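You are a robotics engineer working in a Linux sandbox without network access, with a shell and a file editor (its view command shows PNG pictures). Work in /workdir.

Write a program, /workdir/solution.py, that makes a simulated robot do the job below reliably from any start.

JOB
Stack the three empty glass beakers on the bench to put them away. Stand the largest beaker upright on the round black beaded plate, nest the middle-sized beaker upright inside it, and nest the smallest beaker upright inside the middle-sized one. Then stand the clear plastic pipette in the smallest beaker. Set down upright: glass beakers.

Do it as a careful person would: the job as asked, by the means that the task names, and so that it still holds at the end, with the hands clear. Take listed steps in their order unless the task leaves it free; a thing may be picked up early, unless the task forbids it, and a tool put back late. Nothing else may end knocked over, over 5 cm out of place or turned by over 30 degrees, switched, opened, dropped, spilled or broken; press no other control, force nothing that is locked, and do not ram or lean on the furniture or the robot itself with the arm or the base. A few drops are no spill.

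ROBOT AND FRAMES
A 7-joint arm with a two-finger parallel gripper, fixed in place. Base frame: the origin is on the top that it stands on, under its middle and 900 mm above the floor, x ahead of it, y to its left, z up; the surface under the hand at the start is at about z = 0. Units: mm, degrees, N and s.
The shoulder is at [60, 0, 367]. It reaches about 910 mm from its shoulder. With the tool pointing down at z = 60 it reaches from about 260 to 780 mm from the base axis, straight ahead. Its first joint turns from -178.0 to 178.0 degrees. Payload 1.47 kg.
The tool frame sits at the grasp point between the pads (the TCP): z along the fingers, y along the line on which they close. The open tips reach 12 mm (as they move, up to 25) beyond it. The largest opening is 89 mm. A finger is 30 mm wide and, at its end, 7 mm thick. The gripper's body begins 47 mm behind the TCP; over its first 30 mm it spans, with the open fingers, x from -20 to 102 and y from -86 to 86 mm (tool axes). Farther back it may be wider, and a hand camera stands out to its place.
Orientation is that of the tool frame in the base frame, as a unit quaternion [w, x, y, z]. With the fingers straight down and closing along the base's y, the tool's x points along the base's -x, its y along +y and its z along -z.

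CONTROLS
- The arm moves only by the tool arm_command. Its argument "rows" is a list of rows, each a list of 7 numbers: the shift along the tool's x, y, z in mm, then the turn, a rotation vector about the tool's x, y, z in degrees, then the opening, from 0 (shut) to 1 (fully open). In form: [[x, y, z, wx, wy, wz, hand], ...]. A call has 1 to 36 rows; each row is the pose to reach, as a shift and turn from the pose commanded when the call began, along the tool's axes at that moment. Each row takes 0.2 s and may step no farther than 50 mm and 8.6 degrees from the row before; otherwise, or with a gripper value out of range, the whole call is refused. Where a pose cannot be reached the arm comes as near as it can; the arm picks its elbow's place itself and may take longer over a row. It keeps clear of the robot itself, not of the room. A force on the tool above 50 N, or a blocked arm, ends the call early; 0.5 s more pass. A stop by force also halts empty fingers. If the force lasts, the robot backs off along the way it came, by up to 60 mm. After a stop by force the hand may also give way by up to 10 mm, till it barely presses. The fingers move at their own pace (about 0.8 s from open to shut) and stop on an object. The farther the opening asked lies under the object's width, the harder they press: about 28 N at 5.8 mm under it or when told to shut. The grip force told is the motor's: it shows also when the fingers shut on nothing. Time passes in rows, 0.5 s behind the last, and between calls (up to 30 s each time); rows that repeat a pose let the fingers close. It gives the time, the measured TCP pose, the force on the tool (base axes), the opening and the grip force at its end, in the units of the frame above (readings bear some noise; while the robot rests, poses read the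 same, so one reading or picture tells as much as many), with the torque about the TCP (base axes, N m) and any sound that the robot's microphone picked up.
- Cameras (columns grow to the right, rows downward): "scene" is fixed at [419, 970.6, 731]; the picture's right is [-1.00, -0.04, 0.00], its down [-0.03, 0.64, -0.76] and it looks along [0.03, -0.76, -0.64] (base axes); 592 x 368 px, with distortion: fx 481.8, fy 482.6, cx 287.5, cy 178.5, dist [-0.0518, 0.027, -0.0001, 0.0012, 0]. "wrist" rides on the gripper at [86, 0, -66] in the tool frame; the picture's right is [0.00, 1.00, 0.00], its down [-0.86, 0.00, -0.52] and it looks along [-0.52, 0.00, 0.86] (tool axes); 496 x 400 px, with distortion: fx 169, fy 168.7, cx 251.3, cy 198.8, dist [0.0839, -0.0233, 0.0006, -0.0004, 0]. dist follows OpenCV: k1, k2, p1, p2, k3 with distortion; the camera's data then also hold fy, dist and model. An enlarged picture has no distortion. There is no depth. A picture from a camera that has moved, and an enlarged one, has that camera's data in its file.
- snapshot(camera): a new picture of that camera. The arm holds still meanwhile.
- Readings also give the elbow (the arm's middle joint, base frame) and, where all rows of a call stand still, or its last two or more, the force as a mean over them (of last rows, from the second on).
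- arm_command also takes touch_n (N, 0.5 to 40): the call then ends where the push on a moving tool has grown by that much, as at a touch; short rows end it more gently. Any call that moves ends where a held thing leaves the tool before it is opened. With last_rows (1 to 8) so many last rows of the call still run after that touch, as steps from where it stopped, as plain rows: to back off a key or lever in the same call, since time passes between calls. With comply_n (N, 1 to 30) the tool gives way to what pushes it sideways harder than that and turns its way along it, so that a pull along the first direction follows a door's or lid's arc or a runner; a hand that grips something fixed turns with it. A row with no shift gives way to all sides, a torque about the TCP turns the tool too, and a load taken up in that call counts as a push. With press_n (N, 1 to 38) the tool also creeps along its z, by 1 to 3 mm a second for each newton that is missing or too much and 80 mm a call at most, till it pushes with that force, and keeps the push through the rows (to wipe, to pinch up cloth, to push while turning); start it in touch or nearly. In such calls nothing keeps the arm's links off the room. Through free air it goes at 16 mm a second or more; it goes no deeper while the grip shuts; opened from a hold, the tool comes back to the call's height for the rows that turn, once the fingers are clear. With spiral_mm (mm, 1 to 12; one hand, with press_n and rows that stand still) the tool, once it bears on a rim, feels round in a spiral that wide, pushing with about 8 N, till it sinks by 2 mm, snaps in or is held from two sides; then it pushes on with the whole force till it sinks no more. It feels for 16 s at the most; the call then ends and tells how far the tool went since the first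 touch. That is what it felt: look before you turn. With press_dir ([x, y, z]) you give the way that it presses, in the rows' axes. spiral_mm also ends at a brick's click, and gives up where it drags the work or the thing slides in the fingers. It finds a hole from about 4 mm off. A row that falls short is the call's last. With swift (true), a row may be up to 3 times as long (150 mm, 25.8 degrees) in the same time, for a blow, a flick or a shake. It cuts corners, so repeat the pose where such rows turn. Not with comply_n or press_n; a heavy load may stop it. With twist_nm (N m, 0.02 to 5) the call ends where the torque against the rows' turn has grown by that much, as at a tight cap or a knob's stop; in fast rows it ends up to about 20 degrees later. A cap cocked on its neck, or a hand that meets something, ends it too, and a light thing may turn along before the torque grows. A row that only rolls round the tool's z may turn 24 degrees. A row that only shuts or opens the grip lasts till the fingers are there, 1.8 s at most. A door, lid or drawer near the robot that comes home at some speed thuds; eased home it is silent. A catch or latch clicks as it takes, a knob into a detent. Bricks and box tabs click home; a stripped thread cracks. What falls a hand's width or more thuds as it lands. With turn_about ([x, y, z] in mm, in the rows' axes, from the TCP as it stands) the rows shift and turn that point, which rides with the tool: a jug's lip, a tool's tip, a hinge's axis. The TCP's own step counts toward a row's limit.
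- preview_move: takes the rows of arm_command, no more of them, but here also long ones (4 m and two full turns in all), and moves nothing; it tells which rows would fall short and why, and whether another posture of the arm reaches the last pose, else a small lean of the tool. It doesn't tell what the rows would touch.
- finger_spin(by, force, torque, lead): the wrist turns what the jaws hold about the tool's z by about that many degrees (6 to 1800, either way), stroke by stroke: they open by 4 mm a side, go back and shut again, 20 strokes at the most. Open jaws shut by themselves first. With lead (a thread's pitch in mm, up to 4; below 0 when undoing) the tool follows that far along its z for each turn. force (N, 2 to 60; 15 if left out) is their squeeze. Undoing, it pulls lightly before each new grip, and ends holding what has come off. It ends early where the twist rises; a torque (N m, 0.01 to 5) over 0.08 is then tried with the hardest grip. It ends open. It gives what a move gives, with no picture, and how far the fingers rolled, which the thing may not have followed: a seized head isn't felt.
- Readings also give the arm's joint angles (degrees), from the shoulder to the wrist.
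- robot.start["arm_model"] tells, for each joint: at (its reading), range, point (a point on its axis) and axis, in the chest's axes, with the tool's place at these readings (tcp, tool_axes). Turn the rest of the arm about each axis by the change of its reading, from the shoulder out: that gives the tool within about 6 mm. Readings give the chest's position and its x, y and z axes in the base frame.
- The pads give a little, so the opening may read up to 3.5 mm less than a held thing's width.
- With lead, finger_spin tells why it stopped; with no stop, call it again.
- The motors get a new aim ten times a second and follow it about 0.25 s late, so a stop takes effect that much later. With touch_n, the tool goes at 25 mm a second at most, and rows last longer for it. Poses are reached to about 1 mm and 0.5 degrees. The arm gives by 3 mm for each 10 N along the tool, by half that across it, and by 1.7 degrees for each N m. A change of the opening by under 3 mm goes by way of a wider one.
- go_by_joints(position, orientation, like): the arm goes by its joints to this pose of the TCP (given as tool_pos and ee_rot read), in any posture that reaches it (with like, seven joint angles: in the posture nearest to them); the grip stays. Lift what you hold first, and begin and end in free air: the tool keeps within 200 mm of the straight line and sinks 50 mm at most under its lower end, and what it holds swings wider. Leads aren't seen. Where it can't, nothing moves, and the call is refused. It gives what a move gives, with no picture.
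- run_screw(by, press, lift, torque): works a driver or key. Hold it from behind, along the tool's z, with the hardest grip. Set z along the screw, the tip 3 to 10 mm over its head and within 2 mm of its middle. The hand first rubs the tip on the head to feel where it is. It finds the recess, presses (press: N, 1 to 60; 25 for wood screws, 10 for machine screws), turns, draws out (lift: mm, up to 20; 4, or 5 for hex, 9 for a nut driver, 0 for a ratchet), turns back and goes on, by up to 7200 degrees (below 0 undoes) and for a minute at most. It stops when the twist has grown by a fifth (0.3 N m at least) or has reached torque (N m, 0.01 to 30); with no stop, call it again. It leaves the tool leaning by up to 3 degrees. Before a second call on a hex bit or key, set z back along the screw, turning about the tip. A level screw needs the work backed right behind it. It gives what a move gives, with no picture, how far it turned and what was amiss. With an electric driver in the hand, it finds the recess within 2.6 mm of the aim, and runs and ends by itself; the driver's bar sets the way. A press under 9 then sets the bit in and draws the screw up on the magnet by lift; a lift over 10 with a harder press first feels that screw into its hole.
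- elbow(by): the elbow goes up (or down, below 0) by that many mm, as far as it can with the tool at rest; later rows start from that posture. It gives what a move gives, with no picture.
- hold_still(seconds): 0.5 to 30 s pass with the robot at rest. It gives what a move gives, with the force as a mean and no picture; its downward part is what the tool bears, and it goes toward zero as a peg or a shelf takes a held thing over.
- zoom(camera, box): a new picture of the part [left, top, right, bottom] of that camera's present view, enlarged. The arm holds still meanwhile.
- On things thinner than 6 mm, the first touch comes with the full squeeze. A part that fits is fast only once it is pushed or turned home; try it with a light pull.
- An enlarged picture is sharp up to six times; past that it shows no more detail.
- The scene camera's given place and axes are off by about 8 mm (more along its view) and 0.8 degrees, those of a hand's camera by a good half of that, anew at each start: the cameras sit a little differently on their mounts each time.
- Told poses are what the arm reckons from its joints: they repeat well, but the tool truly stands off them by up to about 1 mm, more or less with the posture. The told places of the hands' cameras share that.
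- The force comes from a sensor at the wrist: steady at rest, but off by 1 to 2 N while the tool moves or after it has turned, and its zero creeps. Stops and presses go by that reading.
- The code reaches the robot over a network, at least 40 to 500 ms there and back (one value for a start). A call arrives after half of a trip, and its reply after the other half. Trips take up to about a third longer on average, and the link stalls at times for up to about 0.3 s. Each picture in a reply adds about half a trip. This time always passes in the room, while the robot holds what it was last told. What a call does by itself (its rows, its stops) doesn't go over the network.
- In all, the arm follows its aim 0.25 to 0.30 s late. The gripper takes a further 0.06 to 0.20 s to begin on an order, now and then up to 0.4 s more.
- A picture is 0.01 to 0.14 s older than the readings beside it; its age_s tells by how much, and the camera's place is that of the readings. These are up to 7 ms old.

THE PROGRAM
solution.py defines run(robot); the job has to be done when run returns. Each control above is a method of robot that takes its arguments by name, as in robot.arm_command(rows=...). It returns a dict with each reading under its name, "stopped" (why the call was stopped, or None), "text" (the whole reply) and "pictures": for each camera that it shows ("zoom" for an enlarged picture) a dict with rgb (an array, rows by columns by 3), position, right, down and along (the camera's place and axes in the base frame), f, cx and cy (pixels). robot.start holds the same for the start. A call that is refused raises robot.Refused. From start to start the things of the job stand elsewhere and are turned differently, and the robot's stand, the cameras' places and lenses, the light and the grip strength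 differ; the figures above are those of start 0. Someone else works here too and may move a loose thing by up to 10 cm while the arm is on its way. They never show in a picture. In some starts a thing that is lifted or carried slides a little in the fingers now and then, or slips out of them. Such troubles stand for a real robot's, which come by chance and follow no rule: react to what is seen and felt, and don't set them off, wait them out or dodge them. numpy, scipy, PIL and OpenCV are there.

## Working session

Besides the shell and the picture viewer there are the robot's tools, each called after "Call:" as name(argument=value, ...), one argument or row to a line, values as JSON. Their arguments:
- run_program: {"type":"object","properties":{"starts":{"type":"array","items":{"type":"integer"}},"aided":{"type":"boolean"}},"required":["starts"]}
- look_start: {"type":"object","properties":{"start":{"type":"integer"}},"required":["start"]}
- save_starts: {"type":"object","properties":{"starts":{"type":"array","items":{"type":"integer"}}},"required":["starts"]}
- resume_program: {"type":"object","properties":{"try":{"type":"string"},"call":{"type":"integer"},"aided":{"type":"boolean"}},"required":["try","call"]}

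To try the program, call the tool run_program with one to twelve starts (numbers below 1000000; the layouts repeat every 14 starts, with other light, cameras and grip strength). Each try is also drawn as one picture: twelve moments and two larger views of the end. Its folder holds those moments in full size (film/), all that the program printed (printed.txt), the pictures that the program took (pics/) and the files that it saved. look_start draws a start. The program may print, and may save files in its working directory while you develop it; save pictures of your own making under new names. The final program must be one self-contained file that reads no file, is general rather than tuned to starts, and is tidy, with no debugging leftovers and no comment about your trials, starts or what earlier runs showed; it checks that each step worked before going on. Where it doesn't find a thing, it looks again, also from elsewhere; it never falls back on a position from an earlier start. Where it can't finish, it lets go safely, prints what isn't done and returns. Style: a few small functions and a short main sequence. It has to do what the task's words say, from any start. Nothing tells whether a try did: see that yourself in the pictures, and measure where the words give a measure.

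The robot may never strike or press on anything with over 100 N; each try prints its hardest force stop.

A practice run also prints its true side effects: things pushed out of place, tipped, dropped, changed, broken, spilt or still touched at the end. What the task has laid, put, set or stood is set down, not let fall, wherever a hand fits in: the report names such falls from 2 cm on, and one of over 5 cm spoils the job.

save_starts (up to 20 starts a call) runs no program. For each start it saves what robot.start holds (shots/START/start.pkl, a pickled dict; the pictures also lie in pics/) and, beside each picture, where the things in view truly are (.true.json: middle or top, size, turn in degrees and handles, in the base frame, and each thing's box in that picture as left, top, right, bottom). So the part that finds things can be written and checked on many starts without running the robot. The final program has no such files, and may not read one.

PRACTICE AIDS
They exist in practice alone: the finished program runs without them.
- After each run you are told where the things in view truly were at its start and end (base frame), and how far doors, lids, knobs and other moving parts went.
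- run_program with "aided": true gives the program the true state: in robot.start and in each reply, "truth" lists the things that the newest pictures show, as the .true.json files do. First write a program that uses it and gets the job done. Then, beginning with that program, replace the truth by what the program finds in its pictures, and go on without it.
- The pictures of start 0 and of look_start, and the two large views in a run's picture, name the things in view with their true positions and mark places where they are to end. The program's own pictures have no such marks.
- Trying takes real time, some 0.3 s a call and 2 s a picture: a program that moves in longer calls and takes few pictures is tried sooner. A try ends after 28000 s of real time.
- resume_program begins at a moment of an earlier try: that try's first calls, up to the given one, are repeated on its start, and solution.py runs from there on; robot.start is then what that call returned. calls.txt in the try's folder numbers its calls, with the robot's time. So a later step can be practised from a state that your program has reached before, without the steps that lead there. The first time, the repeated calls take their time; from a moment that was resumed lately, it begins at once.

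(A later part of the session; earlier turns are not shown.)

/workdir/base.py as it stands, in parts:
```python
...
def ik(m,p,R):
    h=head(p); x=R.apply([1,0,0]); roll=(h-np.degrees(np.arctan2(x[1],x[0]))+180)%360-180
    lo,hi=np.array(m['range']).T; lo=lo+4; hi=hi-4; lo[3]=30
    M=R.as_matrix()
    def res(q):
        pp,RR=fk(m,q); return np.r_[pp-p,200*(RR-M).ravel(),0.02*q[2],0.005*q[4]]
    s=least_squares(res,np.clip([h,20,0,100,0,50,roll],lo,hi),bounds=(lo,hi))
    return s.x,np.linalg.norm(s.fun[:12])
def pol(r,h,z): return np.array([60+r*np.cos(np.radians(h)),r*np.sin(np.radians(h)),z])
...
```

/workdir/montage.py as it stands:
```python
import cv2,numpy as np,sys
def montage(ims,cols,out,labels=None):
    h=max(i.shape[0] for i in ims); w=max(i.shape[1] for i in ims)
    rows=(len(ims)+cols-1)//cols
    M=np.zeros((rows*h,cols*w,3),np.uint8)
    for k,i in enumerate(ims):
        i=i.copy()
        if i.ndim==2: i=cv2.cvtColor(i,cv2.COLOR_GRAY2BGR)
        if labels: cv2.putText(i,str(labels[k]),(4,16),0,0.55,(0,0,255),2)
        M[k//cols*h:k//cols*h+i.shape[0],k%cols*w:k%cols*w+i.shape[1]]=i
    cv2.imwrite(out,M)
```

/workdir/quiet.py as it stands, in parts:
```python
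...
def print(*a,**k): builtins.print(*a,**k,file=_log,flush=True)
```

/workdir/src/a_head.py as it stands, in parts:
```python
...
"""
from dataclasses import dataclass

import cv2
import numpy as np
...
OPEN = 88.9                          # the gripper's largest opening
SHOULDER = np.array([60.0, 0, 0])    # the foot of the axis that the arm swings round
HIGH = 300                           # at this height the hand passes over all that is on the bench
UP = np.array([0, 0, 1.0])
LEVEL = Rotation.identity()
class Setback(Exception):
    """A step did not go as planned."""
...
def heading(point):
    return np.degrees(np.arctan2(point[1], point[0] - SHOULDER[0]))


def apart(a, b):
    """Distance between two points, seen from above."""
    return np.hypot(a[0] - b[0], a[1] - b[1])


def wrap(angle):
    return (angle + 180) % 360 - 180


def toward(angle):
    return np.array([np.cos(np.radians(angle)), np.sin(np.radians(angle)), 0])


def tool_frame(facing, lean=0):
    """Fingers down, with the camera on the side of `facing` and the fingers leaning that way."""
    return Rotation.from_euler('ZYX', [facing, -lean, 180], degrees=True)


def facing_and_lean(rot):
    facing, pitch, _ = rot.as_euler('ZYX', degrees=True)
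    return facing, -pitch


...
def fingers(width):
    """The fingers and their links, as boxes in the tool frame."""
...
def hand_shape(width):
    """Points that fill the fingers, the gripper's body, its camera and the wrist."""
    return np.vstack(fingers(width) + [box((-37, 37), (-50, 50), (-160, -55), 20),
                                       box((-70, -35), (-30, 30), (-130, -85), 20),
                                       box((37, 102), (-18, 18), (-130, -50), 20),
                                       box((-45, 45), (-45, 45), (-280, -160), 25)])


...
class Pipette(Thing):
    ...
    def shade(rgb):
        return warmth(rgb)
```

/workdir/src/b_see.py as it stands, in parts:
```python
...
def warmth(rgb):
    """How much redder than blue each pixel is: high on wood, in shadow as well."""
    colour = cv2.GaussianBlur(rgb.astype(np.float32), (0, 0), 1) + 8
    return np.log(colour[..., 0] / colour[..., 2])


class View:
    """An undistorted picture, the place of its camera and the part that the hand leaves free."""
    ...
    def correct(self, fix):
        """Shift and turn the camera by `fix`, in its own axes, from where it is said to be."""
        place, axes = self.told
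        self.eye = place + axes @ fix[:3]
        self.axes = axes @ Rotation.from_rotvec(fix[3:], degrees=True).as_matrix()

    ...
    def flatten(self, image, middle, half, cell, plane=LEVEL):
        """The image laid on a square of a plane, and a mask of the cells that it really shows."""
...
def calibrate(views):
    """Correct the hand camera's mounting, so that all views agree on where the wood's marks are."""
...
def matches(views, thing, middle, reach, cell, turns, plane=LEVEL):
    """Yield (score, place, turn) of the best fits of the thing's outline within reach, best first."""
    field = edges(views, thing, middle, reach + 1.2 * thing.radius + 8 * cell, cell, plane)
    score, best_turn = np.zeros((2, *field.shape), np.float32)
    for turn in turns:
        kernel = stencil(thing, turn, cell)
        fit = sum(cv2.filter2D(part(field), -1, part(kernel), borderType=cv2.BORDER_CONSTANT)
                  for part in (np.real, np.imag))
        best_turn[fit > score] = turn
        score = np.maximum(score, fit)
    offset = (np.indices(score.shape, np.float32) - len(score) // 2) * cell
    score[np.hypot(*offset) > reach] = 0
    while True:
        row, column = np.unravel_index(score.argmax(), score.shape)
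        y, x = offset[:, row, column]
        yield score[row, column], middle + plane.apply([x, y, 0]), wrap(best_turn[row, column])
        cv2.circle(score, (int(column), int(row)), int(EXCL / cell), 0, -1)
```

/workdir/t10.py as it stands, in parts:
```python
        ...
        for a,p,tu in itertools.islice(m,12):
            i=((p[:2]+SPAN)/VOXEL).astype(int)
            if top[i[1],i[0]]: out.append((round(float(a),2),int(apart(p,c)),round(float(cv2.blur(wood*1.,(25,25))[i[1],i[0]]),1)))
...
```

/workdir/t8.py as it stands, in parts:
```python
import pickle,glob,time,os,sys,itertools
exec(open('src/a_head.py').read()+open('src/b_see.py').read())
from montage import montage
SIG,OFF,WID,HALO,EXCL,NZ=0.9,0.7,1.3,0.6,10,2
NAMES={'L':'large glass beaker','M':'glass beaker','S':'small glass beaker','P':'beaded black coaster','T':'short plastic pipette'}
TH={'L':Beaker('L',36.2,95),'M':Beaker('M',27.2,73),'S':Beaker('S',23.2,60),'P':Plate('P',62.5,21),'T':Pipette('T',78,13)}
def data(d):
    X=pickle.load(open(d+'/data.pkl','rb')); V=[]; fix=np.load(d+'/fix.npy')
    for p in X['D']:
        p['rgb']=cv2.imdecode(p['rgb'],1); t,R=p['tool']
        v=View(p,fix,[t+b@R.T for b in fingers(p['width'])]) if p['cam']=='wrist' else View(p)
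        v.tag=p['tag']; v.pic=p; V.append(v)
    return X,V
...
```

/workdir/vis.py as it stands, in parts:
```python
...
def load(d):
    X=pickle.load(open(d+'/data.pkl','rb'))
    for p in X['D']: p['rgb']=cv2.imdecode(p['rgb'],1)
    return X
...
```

View /workdir/v/a.png

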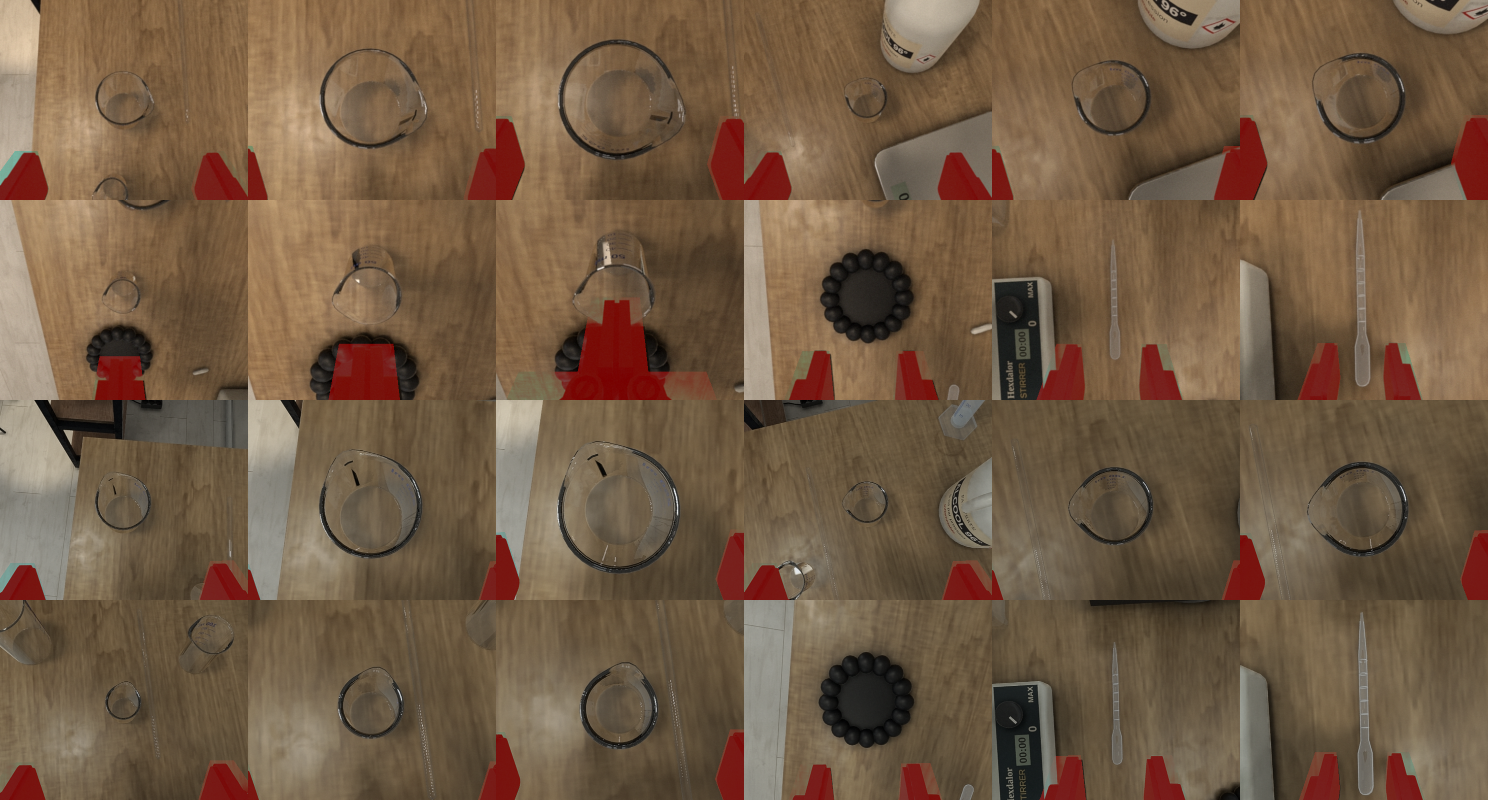

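```bash
cd /workdir; sed -i 's/i=((p\[:2\]+SPAN)\/VOXEL).astype(int)$/i=((p[:2]+SPAN)\/VOXEL).astype(int).clip(0,320)/' t10.py; python3 t10.py
```

```text
runs/009_start17
 hull 2.0986218452453613 99821
  L [(0.31, 0, 0.9), (0.15, 245, 1.0), (0.14, 419, 0.9), (0.14, 132, 0.7)] 3.4
  M [(0.34, 1, 1.0), (0.25, 823, 0.7), (0.21, 525, 0.5), (0.21, 222, 1.0)] 3.1
  S [(0.34, 1, 1.0), (0.24, 227, 1.0), (0.17, 227, 0.8), (0.16, 319, 0.5)] 3.1
  P [(0.46, 4, 0.4), (0.23, 418, 0.4), (0.21, 610, 0.9), (0.19, 445, 0.2)] 0.4
  T [(0.68, 0, 0.8), (0.53, 32, 0.8), (0.5, 30, 0.8), (0.5, 522, 1.0)] 11.1
runs/009_start21
 hull 1.9170558452606201 98801
  L [(0.33, 1, 0.9), (0.14, 462, 0.9), (0.14, 689, 0.7), (0.13, 260, 0.6)] 2.3
  M [(0.33, 0, 0.9), (0.25, 462, 0.7), (0.2, 169, 0.5), (0.16, 125, 0.6)] 3.0
  S [(0.32, 1, 0.9), (0.17, 838, 0.7), (0.16, 402, 0.7), (0.16, 862, 0.7)] 3.2
  P [(0.73, 2, 0.4), (0.22, 332, 0.4), (0.2, 492, 0.8), (0.18, 59, 0.5)] 0.2
  T [(0.67, 1, 0.8), (0.53, 523, 1.0), (0.51, 30, 0.9), (0.5, 30, 0.9)] 10.4
runs/009_start22
 hull 1.9343764781951904 117868
  L [(0.29, 0, 0.8), (0.14, 365, 0.8), (0.14, 704, 0.8), (0.13, 238, 0.7)] 3.4
  M [(0.35, 0, 0.9), (0.25, 822, 0.8), (0.23, 301, 0.3), (0.21, 537, 0.6)] 3.4
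  S [(0.37, 1, 0.8), (0.18, 407, 0.5), (0.17, 424, 0.9), (0.17, 403, 0.9)] 3.0
  P [(0.5, 7, 0.4), (0.21, 698, 0.6), (0.19, 278, 0.7), (0.18, 375, 0.3)] 0.3
  T [(0.53, 3, 0.7), (0.47, 518, 1.0), (0.46, 611, 0.9), (0.45, 579, 1.0)] 10.5
runs/009_start26
 hull 2.105903387069702 93245
  L [(0.36, 0, 0.8), (0.14, 714, 0.6), (0.14, 419, 0.9), (0.14, 360, 0.4)] 3.4
  M [(0.38, 0, 1.0), (0.25, 720, 0.6), (0.24, 637, 0.7), (0.17, 364, 0.3)] 3.5
  S [(0.28, 0, 0.9), (0.21, 462, 0.7), (0.18, 179, 1.0), (0.17, 548, 0.6)] 3.3
  P [(0.72, 0, 0.4), (0.2, 301, 0.3), (0.19, 405, 0.7), (0.18, 262, 0.5)] 0.3
  T [(0.71, 1, 0.8), (0.56, 519, 1.0), (0.55, 30, 0.8), (0.52, 609, 1.0)] 10.8
runs/009_start37
 hull 1.865013837814331 99351
  L [(0.32, 0, 0.9), (0.14, 658, 0.9), (0.13, 172, 0.8), (0.13, 464, 0.3)] 3.2
  M [(0.29, 1, 0.6), (0.19, 364, 0.5), (0.16, 262, 1.0), (0.16, 236, 0.2)] 3.5
  S [(0.37, 0, 1.0), (0.16, 530, 0.6), (0.16, 272, 0.6), (0.15, 530, 0.5)] 2.7
  P [(0.68, 2, 0.4), (0.21, 327, 0.4), (0.21, 502, 0.9), (0.19, 523, 0.6)] 0.2
  T [(0.58, 3, 0.8), (0.52, 519, 1.0), (0.46, 550, 1.0), (0.46, 584, 1.0)] 10.9
runs/009_start38
 hull 1.7213218212127686 106899
  L [(0.3, 1, 0.9), (0.14, 186, 0.3), (0.14, 97, 0.8), (0.13, 198, 0.2)] 3.3
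  M [(0.37, 0, 0.8), (0.3, 368, 0.2), (0.18, 300, 0.3), (0.18, 216, 0.6)] 3.5
  S [(0.44, 0, 0.6), (0.25, 642, 0.3), (0.22, 311, 0.8), (0.18, 533, 0.6)] 3.1
  P [(0.7, 3, 0.4), (0.19, 31, 0.4), (0.18, 618, 0.7), (0.18, 431, 0.6)] 0.3
  T [(0.56, 613, 1.0), (0.52, 520, 1.0), (0.52, 581, 1.0), (0.47, 645, 1.0)] 11.6
```

View /workdir/v/a.png

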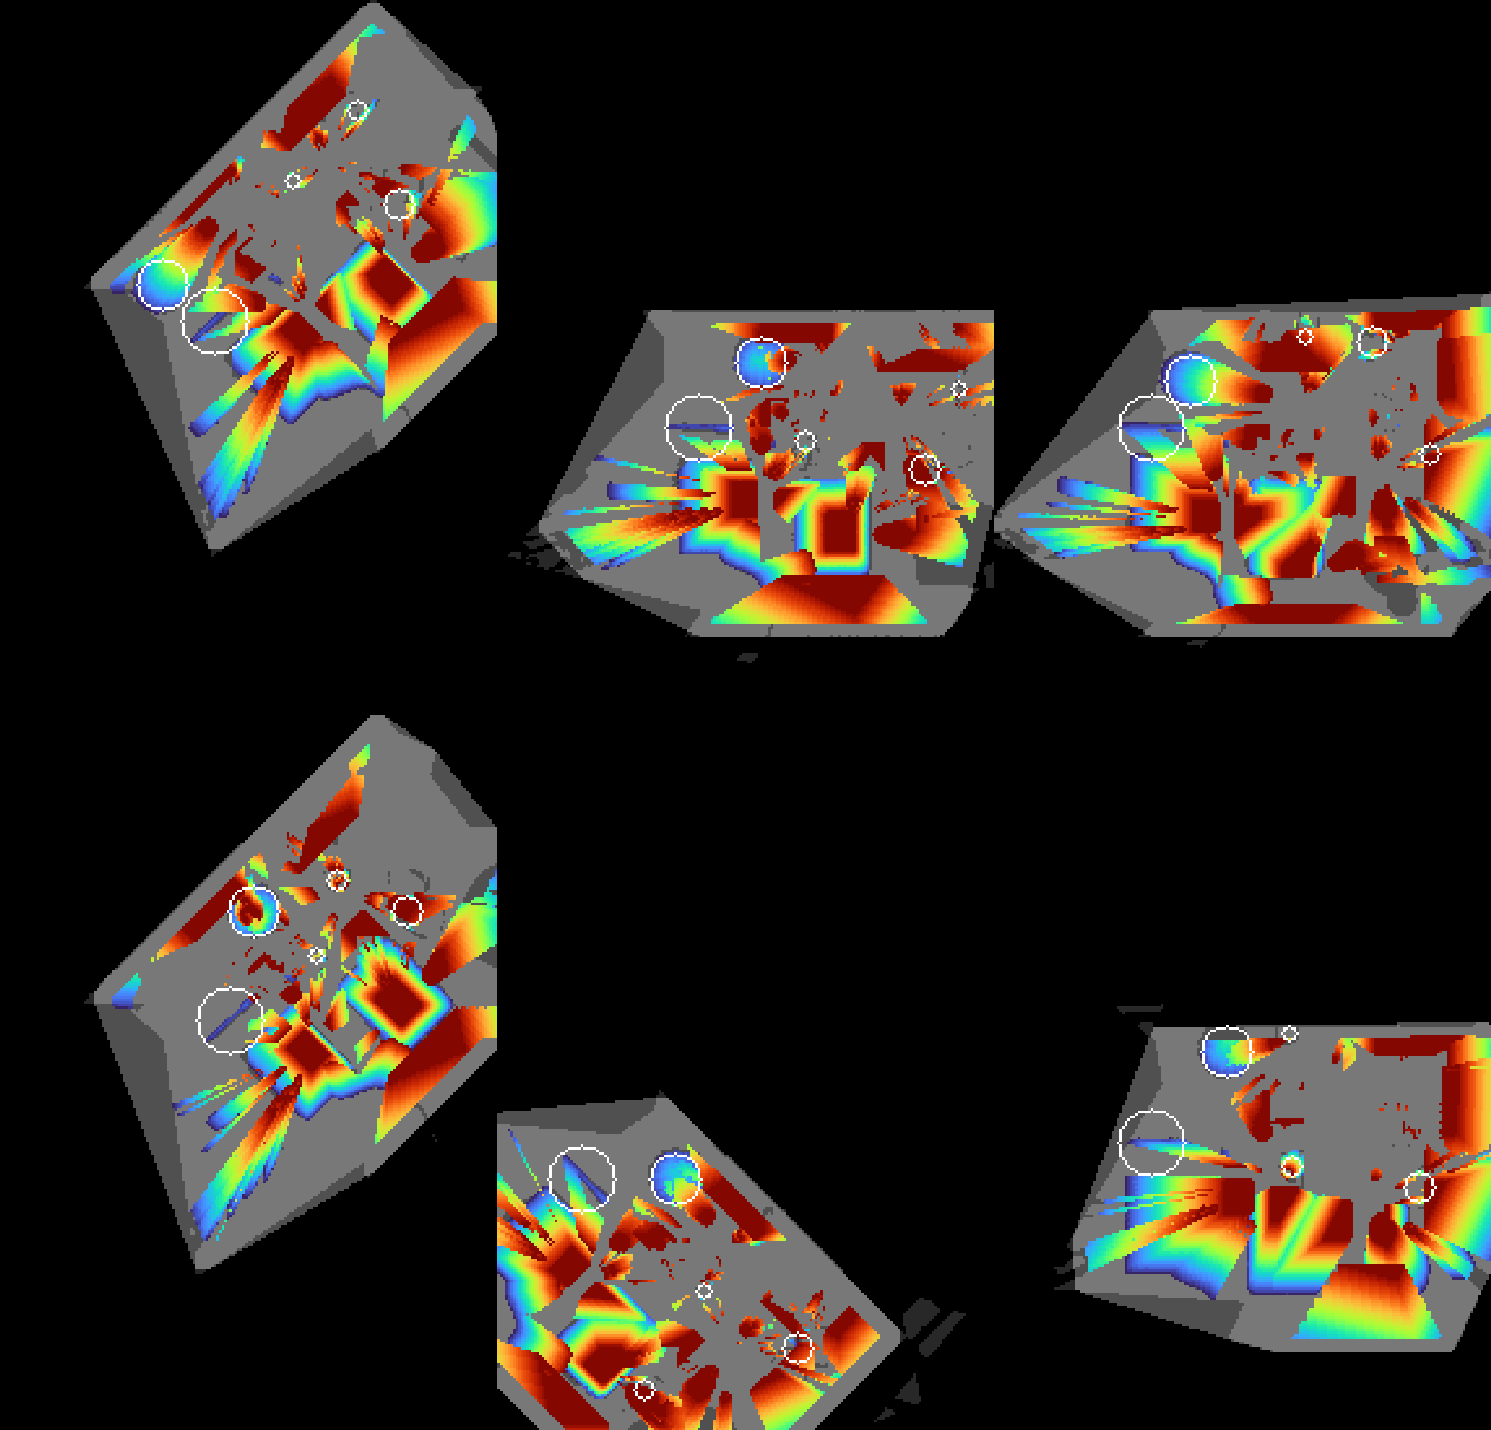

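```bash
cd /workdir
cat > t11.py <<'E'
exec(open('t8.py').read().split("if __name__")[0])
import base
m=pickle.load(open('shots/0/start.pkl','rb'))['arm_model']; print(m['range'])
for z in (40,73):
  for r in (680,720,760,800,830,880,920):
    print(z,r,end=': ')
    for l in (0,15,25,35,45,55,65):
        q,e=base.ik(m,base.pol(r,0,z),tool_frame(0,l)); p=base.pol(r-120*np.sin(np.radians(l)),0,300); q2,e2=base.ik(m,p,tool_frame(0,l))
        print(l,'-' if e>1 else (int(q[3]),int(q[5])),'-' if e2>1 else (int(q2[3]),int(q2[5])),end=' | ')
    print()
DD=[data(d) for d in sorted(glob.glob('runs/008*'))]
t=TH['T']; t.shade=lambda rgb:-np.log(rgb[...,2]+np.float32(10))
for X,V in DD:
    c=np.array(X['T'][NAMES['T']]['centre']); c[2]=t.level
    for v in [v for v in V if v.tag[0]=='T']:
        an=X['T'][NAMES['T']]['yaw']-87
        mm=matches([v],t,c,25,t.cell,an+t.nearby); (a,p,tu),(b,q,_)=next(mm),next(mm)
        print(f'{a:.2f}/{b:.2f}',(p-c)[:2].round(1),round(tu-an,1),end=' | ')
E
python3 t11.py
```

```text
[[-175.0, 175.0], [-116.0, 118.0], [-175.0, 175.0], [-3.0, 181.0], [-175.0, 175.0], [-95.0, 178.0], [-175.0, 175.0]]
40 680: 0 (63, 51) (50, 81) | 15 (86, 22) (92, 47) | 25 (95, 4) (109, 28) | 35 (100, -12) (123, 10) | 45 (103, -28) (133, -8) | 55 (102, -43) (117, 1) | 65 (98, -56) (145, -46) | 
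40 720: 0 - - | 15 (71, 29) (79, 51) | 25 (82, 11) (99, 31) | 35 (89, -6) (113, 13) | 45 (92, -22) (124, -5) | 55 (92, -36) (108, 0) | 65 (87, -49) (119, 17) | 
40 760: 0 - - | 15 (49, 40) (62, 58) | 25 (66, 19) (87, 36) | 35 (75, 1) (103, 16) | 45 (80, -14) (115, -2) | 55 (79, -29) (123, -20) | 65 (75, -41) (128, -38) | 
40 800: 0 - - | 15 - - | 25 (40, 32) (72, 41) | 35 (57, 10) (91, 20) | 45 (64, -6) (105, 1) | 55 (64, -20) (113, -16) | 65 (58, -32) (118, -34) | 
40 830: 0 - - | 15 - - | 25 - (58, 47) | 35 (30, 23) (82, 24) | 45 (45, 2) (96, 4) | 55 (47, -11) (106, -13) | 65 (36, -21) (111, -31) | 
40 880: 0 - - | 15 - - | 25 - - | 35 - (60, 33) | 45 - (80, 11) | 55 - (91, -7) | 65 - (97, -25) | 
40 920: 0 - - | 15 - - | 25 - - | 35 - - | 45 - (63, 18) | 55 - (77, -1) | 65 - (85, -19) | 
73 680: 0 (64, 53) (50, 81) | 15 (87, 24) (92, 47) | 25 (97, 7) (109, 28) | 35 (103, -10) (123, 10) | 45 (106, -26) (133, -8) | 55 (106, -41) (117, 1) | 65 (103, -55) (145, -46) | 
73 720: 0 (34, 67) - | 15 (73, 31) (79, 51) | 25 (85, 13) (99, 31) | 35 (92, -3) (113, 13) | 45 (96, -20) (124, -5) | 55 (96, -35) (108, 0) | 65 (93, -48) (119, 17) | 
73 760: 0 - - | 15 (52, 41) (62, 58) | 25 (69, 20) (87, 36) | 35 (79, 2) (103, 16) | 45 (84, -13) (115, -2) | 55 (84, -28) (123, -20) | 65 (81, -41) (128, -38) | 
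73 800: 0 - - | 15 - - | 25 (46, 32) (72, 41) | 35 (62, 11) (91, 20) | 45 (68, -5) (105, 1) | 55 (70, -20) (113, -16) | 65 (66, -33) (118, -34) | 
73 830: 0 - - | 15 - - | 25 - (58, 47) | 35 (41, 21) (82, 24) | 45 (53, 2) (96, 4) | 55 (55, -12) (106, -13) | 65 (50, -24) (111, -31) | 
73 880: 0 - - | 15 - - | 25 - - | 35 - (60, 33) | 45 - (80, 11) | 55 - (91, -7) | 65 - (97, -25) | 
73 920: 0 - - | 15 - - | 25 - - | 35 - - | 45 - (63, 18) | 55 - (77, -1) | 65 - (85, -19) | 
0.85/0.70 [1.8 0.6] -1.5 | 0.81/0.64 [1.8 1.2] -1.5 | 0.80/0.60 [1.8 1.8] -2.2 | 0.78/0.58 [2.4 1.2] -2.2 | 0.82/0.64 [ 1.2 -1.2] -1.5 | 0.78/0.59 [ 1.8 -1.8] -1.5 | 0.76/0.57 [1.8 0. ] -1.5 | 0.68/0.53 [3. 0.] -1.5 | 
```

```bash
cd /workdir; python3 - <<'E'
s=open('src/a_head.py').read()
s=s.replace("        return warmth(rgb)\n","        return 0.5 * np.log(rgb[..., 0] + np.float32(10)) - np.log(rgb[..., 2] + np.float32(10))\n")
s=s.replace("from dataclasses import dataclass\n","from dataclasses import dataclass\nfrom itertools import islice\n")
open('src/a_head.py','w').write(s)
s=open('src/b_see.py').read()
s=s.replace("int(EXCL / cell)","int(0.7 * thing.radius / cell)")
open('src/b_see.py','w').write(s)
E
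cat > src/c_arm.py <<'E'
# ---------------------------------------------------------------- the arm

class Arm:
    def __init__(self, robot):
        self.robot = robot
        self.note(robot.start)
        self.opening = OPEN
        self.load = None      # the thing in the hand
        self.slack = OPEN     # the opening that lets go of it
        self.fix = np.zeros(6)
        self.camera = camera = robot.start['pictures']['wrist']
        self.eye = self.rot.inv().apply(np.array(camera['position']) - self.pos)
        self.gaze = self.rot.inv().apply([camera['right'], camera['down'], camera['along']]).T

    def note(self, reply):
        self.pos = np.array(reply['tool_pos'], float)
        self.rot = Rotation.from_quat(np.roll(reply['ee_rot'], -1))
        self.width = reply['width']
        return reply

    def joints(self, pos, rot):
        """Joint angles that reach the pose with the elbow up and the wrist unflipped, or None."""
        model = self.robot.start['arm_model']
        low, high = np.array(model['range']).T + [[4], [-4]]
        low[3] = 24
        pos, axes = pos - self.robot.start['chest position'], rot.as_matrix()

        def error(angles):
            p, a = np.array(model['tcp']), np.array(model['tool_axes']).T
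            for point, axis, change in reversed(list(zip(model['point'], model['axis'], angles - model['at']))):
                turn = cv2.Rodrigues(np.radians(change) * np.array(axis))[0]
                p, a = point + turn @ (p - point), turn @ a
            return np.r_[p - pos, 200 * (a - axes).ravel(), 0.02 * angles[2], 0.005 * angles[4]]

        guess = [heading(pos), 20, 0, 100, 0, 50, wrap(heading(pos) - facing_and_lean(rot)[0])]
        fit = least_squares(error, np.clip(guess, low, high), bounds=(low, high), max_nfev=40)
        return fit.x if np.linalg.norm(fit.fun[:12]) < 1 else None

    def move(self, pos, rot=None, step=35, touch=None):
        """Go straight to a pose. With `touch`, stop at a push of that many N and tell if there was one."""
        shift = self.rot.inv().apply(pos - self.pos)
        turn = (self.rot.inv() * (self.rot if rot is None else rot)).as_rotvec(degrees=True)
        count = min(36, 1 + int(max(np.linalg.norm(shift) / step, np.linalg.norm(turn) / 7)))
        rows = [[*(k * np.r_[shift, turn] / count).tolist(), self.opening / OPEN] for k in range(1, count + 1)]
        guard = {'touch_n': touch} if touch else {}
        stopped = self.note(self.robot.arm_command(rows=rows, **guard))['stopped']
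        self.check_load()
        if not (touch and stopped) and np.linalg.norm(pos - self.pos) > 12:
            raise Setback(f'the arm stopped short ({stopped or "out of reach"})')
        return bool(stopped)

    def swing(self, pos, rot):
        """Take the empty hand to a pose high over the bench, in the arm's natural posture."""
        if self.pos[2] < HIGH - 10:
            self.move(at_height(self.pos, HIGH))
        like = self.joints(pos, rot)
        if like is None:
            raise Setback('a place is out of reach')
        try:
            self.note(self.robot.go_by_joints(position=pos.tolist(), like=like.tolist(),
                                              orientation=np.roll(rot.as_quat(), 1).tolist()))
        except self.robot.Refused:
            self.move(pos, rot)

    def grip(self, opening):
        self.opening = float(opening)
        self.note(self.robot.arm_command(rows=[[0, 0, 0, 0, 0, 0, self.opening / OPEN]] * 2))

    def let_go(self):
        self.load = None
        self.grip(self.slack)

    def check_load(self):
        """A held thing keeps the fingers from reaching the opening asked."""
        if self.load and abs(self.width - self.opening) < 0.7:
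            thing = self.load
            thing.spot = at_height(self.pos, 0)
            self.let_go()
            raise Setback(f'the {thing.name} is not in the hand')

    def withdraw(self):
        """Leave the way the hand came in."""
        for point in way_in(self.pos, self.rot)[-2::-1]:
            if point[2] < HIGH + 1:
                self.move(point, step=20)

    def picture(self, corners):
        """An enlarged view of the part of the hand camera's picture that holds these pixels."""
        size = np.array(self.camera['rgb'].shape[1::-1])
        low = np.clip(np.min(corners, 0), 0, size - 40)
        high = np.clip(np.max(corners, 0), low + 40, size)
        reply = self.robot.zoom(camera='wrist', box=np.r_[low, high].tolist())
        hidden = [self.pos + self.rot.apply(part) for part in fingers(self.width)]
        return View(reply['pictures']['zoom'], self.fix, hidden)

    def settle(self):
        self.note(self.robot.hold_still(seconds=0.5))

    def look(self, middle, half, plane=LEVEL):
        """A view of a square round a point."""
        self.settle()
        square = middle + plane.apply(half * np.array([toward(a) for a in range(0, 360, 30)]))
        rays = (self.rot.inv().apply(square - self.pos) - self.eye) @ self.gaze
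        pixels = self.camera['f'] * rays[:, :2] / np.maximum(rays[:, 2:], 1)
        return self.picture(1.04 * pixels + [self.camera['cx'], self.camera['cy']])


def way_in(goal, rot):
    """Waypoints from high over the bench to a goal: down, along the fingers, and down again."""
    over, back = goal + 25 * UP, rot.apply([0, 0, -1])
    entry = over + 120 * back
    return [at_height(entry, max(HIGH, entry[2])), entry, over + 45 * back, over, goal]


E
cat > src/d_bench.py <<'E'
# ---------------------------------------------------------------- the bench

class Bench:
    """What is known of the bench: where its top is, what stands on it, where the job's things are."""
    SPAN, VOXEL, ROOM = 1080, 6, 30

    def __init__(self, arm, things):
        self.arm, self.things = arm, things
        self.sharp, self.wide = [], []

    def photograph(self, pos, rot, tiles=True):
        self.arm.swing(pos, rot)
        self.arm.settle()
        self.wide.append(self.arm.picture([(0, 0), (496, 330)]))
        corners = [(x, y) for x in (68, 238) for y in (0, 130)] if tiles else [(150, 60)]
        self.sharp += [self.arm.picture([(x, y), (x + 190, y + 150)]) for x, y in corners]

    def survey(self, middle, sweep=40):
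        """Photograph the bench round a heading, map it and take a first guess at each thing."""
        self.sharp, self.wide = [], []
        self.arm.grip(OPEN)
        for facing in middle + np.arange(-sweep, sweep + 1, 40):
            self.photograph(polar(400, facing, HIGH + 20), tool_frame(facing))
        self.chart()
        for facing in middle + np.arange(sweep - 4, -sweep, -24):
            if self.value(self.top, polar(640, facing)):
                self.photograph(polar(640, facing, HIGH + 20), tool_frame(facing, 20))
        for turn in (-90, 0, 90):
            self.photograph(polar(450, middle, HIGH - 40), tool_frame(middle + turn), tiles=False)
        self.arm.fix = calibrate(self.sharp)
        for view in self.wide:
            view.correct(self.arm.fix)
        self.chart()
        self.guesses = {thing: self.propose(thing, polar(450, middle), 15 * sweep) for thing in self.things}

    def value(self, chart, point):
        column, row = np.clip(np.round((point[:2] + self.SPAN) / self.VOXEL), 0, len(chart) - 1).astype(int)
        return chart[row, column]

    def chart(self):
        """Map the top and the clutter: a point is free where some view shows bare wood behind it."""
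        tints = [np.uint8(np.clip(200 * warmth(view.rgb) + 60, 0, 255)) for view in self.wide]
        limit = cv2.threshold(np.concatenate([t.ravel() for t in tints]), 0, 1, cv2.THRESH_OTSU)[0]
        woods = [cv2.erode(cv2.medianBlur(np.uint8(t > limit), 3), np.ones((3, 3))) for t in tints]
        heights, clear, seen = np.arange(0, HIGH - 50, self.VOXEL), [], []
        for z in heights:
            layers = [view.flatten(wood, z * UP, self.SPAN, self.VOXEL) for view, wood in zip(self.wide, woods)]
            clear.append(sum(wood * mask for wood, mask in layers))
            seen.append(sum(mask for _, mask in layers))
        bare = np.uint8(clear[0] > 0.5 * seen[0])
        patches = cv2.findContours(cv2.morphologyEx(bare, cv2.MORPH_OPEN, np.ones((5, 5))),
                                   cv2.RETR_EXTERNAL, cv2.CHAIN_APPROX_SIMPLE)[0]
        self.top = cv2.fillConvexPoly(0 * bare, cv2.convexHull(max(patches, key=cv2.contourArea)), 1)
        self.elbow_room = self.VOXEL * cv2.distanceTransform(bare, cv2.DIST_L2, 5)
        inner = cv2.erode(self.top, np.ones((11, 11)))
        layer, row, column = np.nonzero((np.array(clear) == 0) & (np.array(seen) >= 2) & (inner > 0))
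        self.clutter = np.c_[column * self.VOXEL - self.SPAN, row * self.VOXEL - self.SPAN, heights[layer]]

    def propose(self, thing, middle, reach):
        """The likeliest places of a thing in the survey. The first is taken off the clutter."""
        fits = matches(self.sharp, thing, at_height(middle, thing.level), reach, 3.3 * thing.cell, thing.turns)
        guesses = [(at_height(place, 0), turn) for _, place, turn in islice(fits, 12) if self.value(self.top, place)]
        if guesses:
            thing.spot, thing.turn = guesses[0]
            own = cKDTree(thing.spot + thing.shape()).query(self.clutter, distance_upper_bound=25)[0] < 25
            self.clutter = self.clutter[~own]
        return guesses[:3]

    def obstacles(self, *spared):
        shapes = [t.spot + t.shape() for t in self.things if t.spot is not None and t not in spared]
        return cKDTree(np.vstack([self.clutter, *shapes]))

    def room(self, obstacles, shape, path, rots):
        """How near a shape, in the tool frame, comes to the obstacles along a path."""
        poses = [(a + (b - a) * k, rot) for a, b in zip(path, path[1:]) for rot in rots
                 for k in np.linspace(0, 1, 2 + int(np.linalg.norm(b - a) / 20))]
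        points = np.vstack([pos + rot.apply(shape) for pos, rot in poses])
        return min(self.ROOM, obstacles.query(points, distance_upper_bound=self.ROOM)[0].min())

    def plan(self, options, width, *spared):
        """Of the (goal, tool frame, drawback) options, the reachable one with most room, and that room."""
        obstacles, hand = self.obstacles(*spared), hand_shape(width)
        rooms = [self.room(obstacles, hand, way_in(goal, rot), [rot]) for goal, rot, _ in options]
        for room, (goal, rot, _) in sorted(zip(rooms, options), key=lambda pair: pair[1][2] - pair[0]):
            if all(self.arm.joints(point, rot) is not None for point in (goal, way_in(goal, rot)[0])):
                return rot, room
        return None, 0

    def carry(self, pos, rot):
        """Take the load to a pose, no higher than it takes to pass over what lies between."""
        arm = self.arm
        obstacles = self.obstacles(arm.load)
        shape = np.vstack([hand_shape(arm.width), arm.rot.inv().apply(arm.held_shape)])
        for z in np.linspace(min(max(arm.pos[2], pos[2]), HIGH), HIGH, 5):
            path = [at_height(arm.pos, z), at_height(pos, z)]
            if self.room(obstacles, shape, path, [arm.rot, rot]) > 20:
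                break
        arm.move(path[0], step=25)
        arm.move(path[1], rot, step=25)
        arm.move(pos, rot, step=25)

    def free_spot(self, thing):
        """A bare place in easy reach, well away from everything."""
        others = self.obstacles(thing)
        spots = [polar(r, a) for r in range(400, 540, 20) for a in range(-170, 171, 2)]
        return max(spots, key=lambda spot: min(120, self.value(self.elbow_room, spot),
                                               others.query(spot + 50 * UP)[0]) - 0.02 * apart(spot, thing.spot))

    def hover(self, point, turn=0):
        """Bring the camera over a point."""
        distance, facing = apart(point, SHOULDER), heading(point) + turn
        rot = tool_frame(facing, 0 if distance < 680 else 30)
        self.arm.swing(polar(np.clip(distance - 86, 300, 720), heading(point), HIGH), rot)

    def sight(self, thing, spot=None, turn=None):
        """Look closely where the thing should be; if it is there, note its exact place."""
        middle = (thing.spot if spot is None else spot) + thing.level * UP
        view = self.arm.look(middle, 1.2 * thing.radius + 20)
        turns = (thing.turn if turn is None else turn) + thing.nearby
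        score, place, turn = next(matches([view], thing, middle, 15, thing.cell, turns))
        if score > thing.sure:
            thing.spot, thing.turn = place - thing.level * UP, turn
        return score > thing.sure

    def glance(self, thing):
        """Look for the thing where it was and, failing that, round there."""
        if self.sight(thing):
            return True
        middle = thing.spot + thing.level * UP
        view = self.arm.look(middle, thing.radius + 140)
        fits = matches([view], thing, middle, 130, 3.3 * thing.cell, thing.turns)
        return any(self.sight(thing, place - thing.level * UP, turn) for _, place, turn in islice(fits, 2))

    def find(self, thing):
        """Find a thing: near where it was, at the survey's other guesses, then in a new survey."""
        middle = heading(self.arm.pos)
        for again in (False, True):
            if again:
                self.survey(middle, sweep=60)
            known = [(thing.spot, thing.turn)] * (thing.spot is not None)
            for thing.spot, thing.turn in known + self.guesses[thing][1:]:
                for turn in (0, 60):
                    self.hover(thing.spot, turn)
                    if self.glance(thing):
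                        return
        thing.spot = None
        raise Setback(f'the {thing.name} is nowhere to be seen')


E
```

```text
(no output)
```

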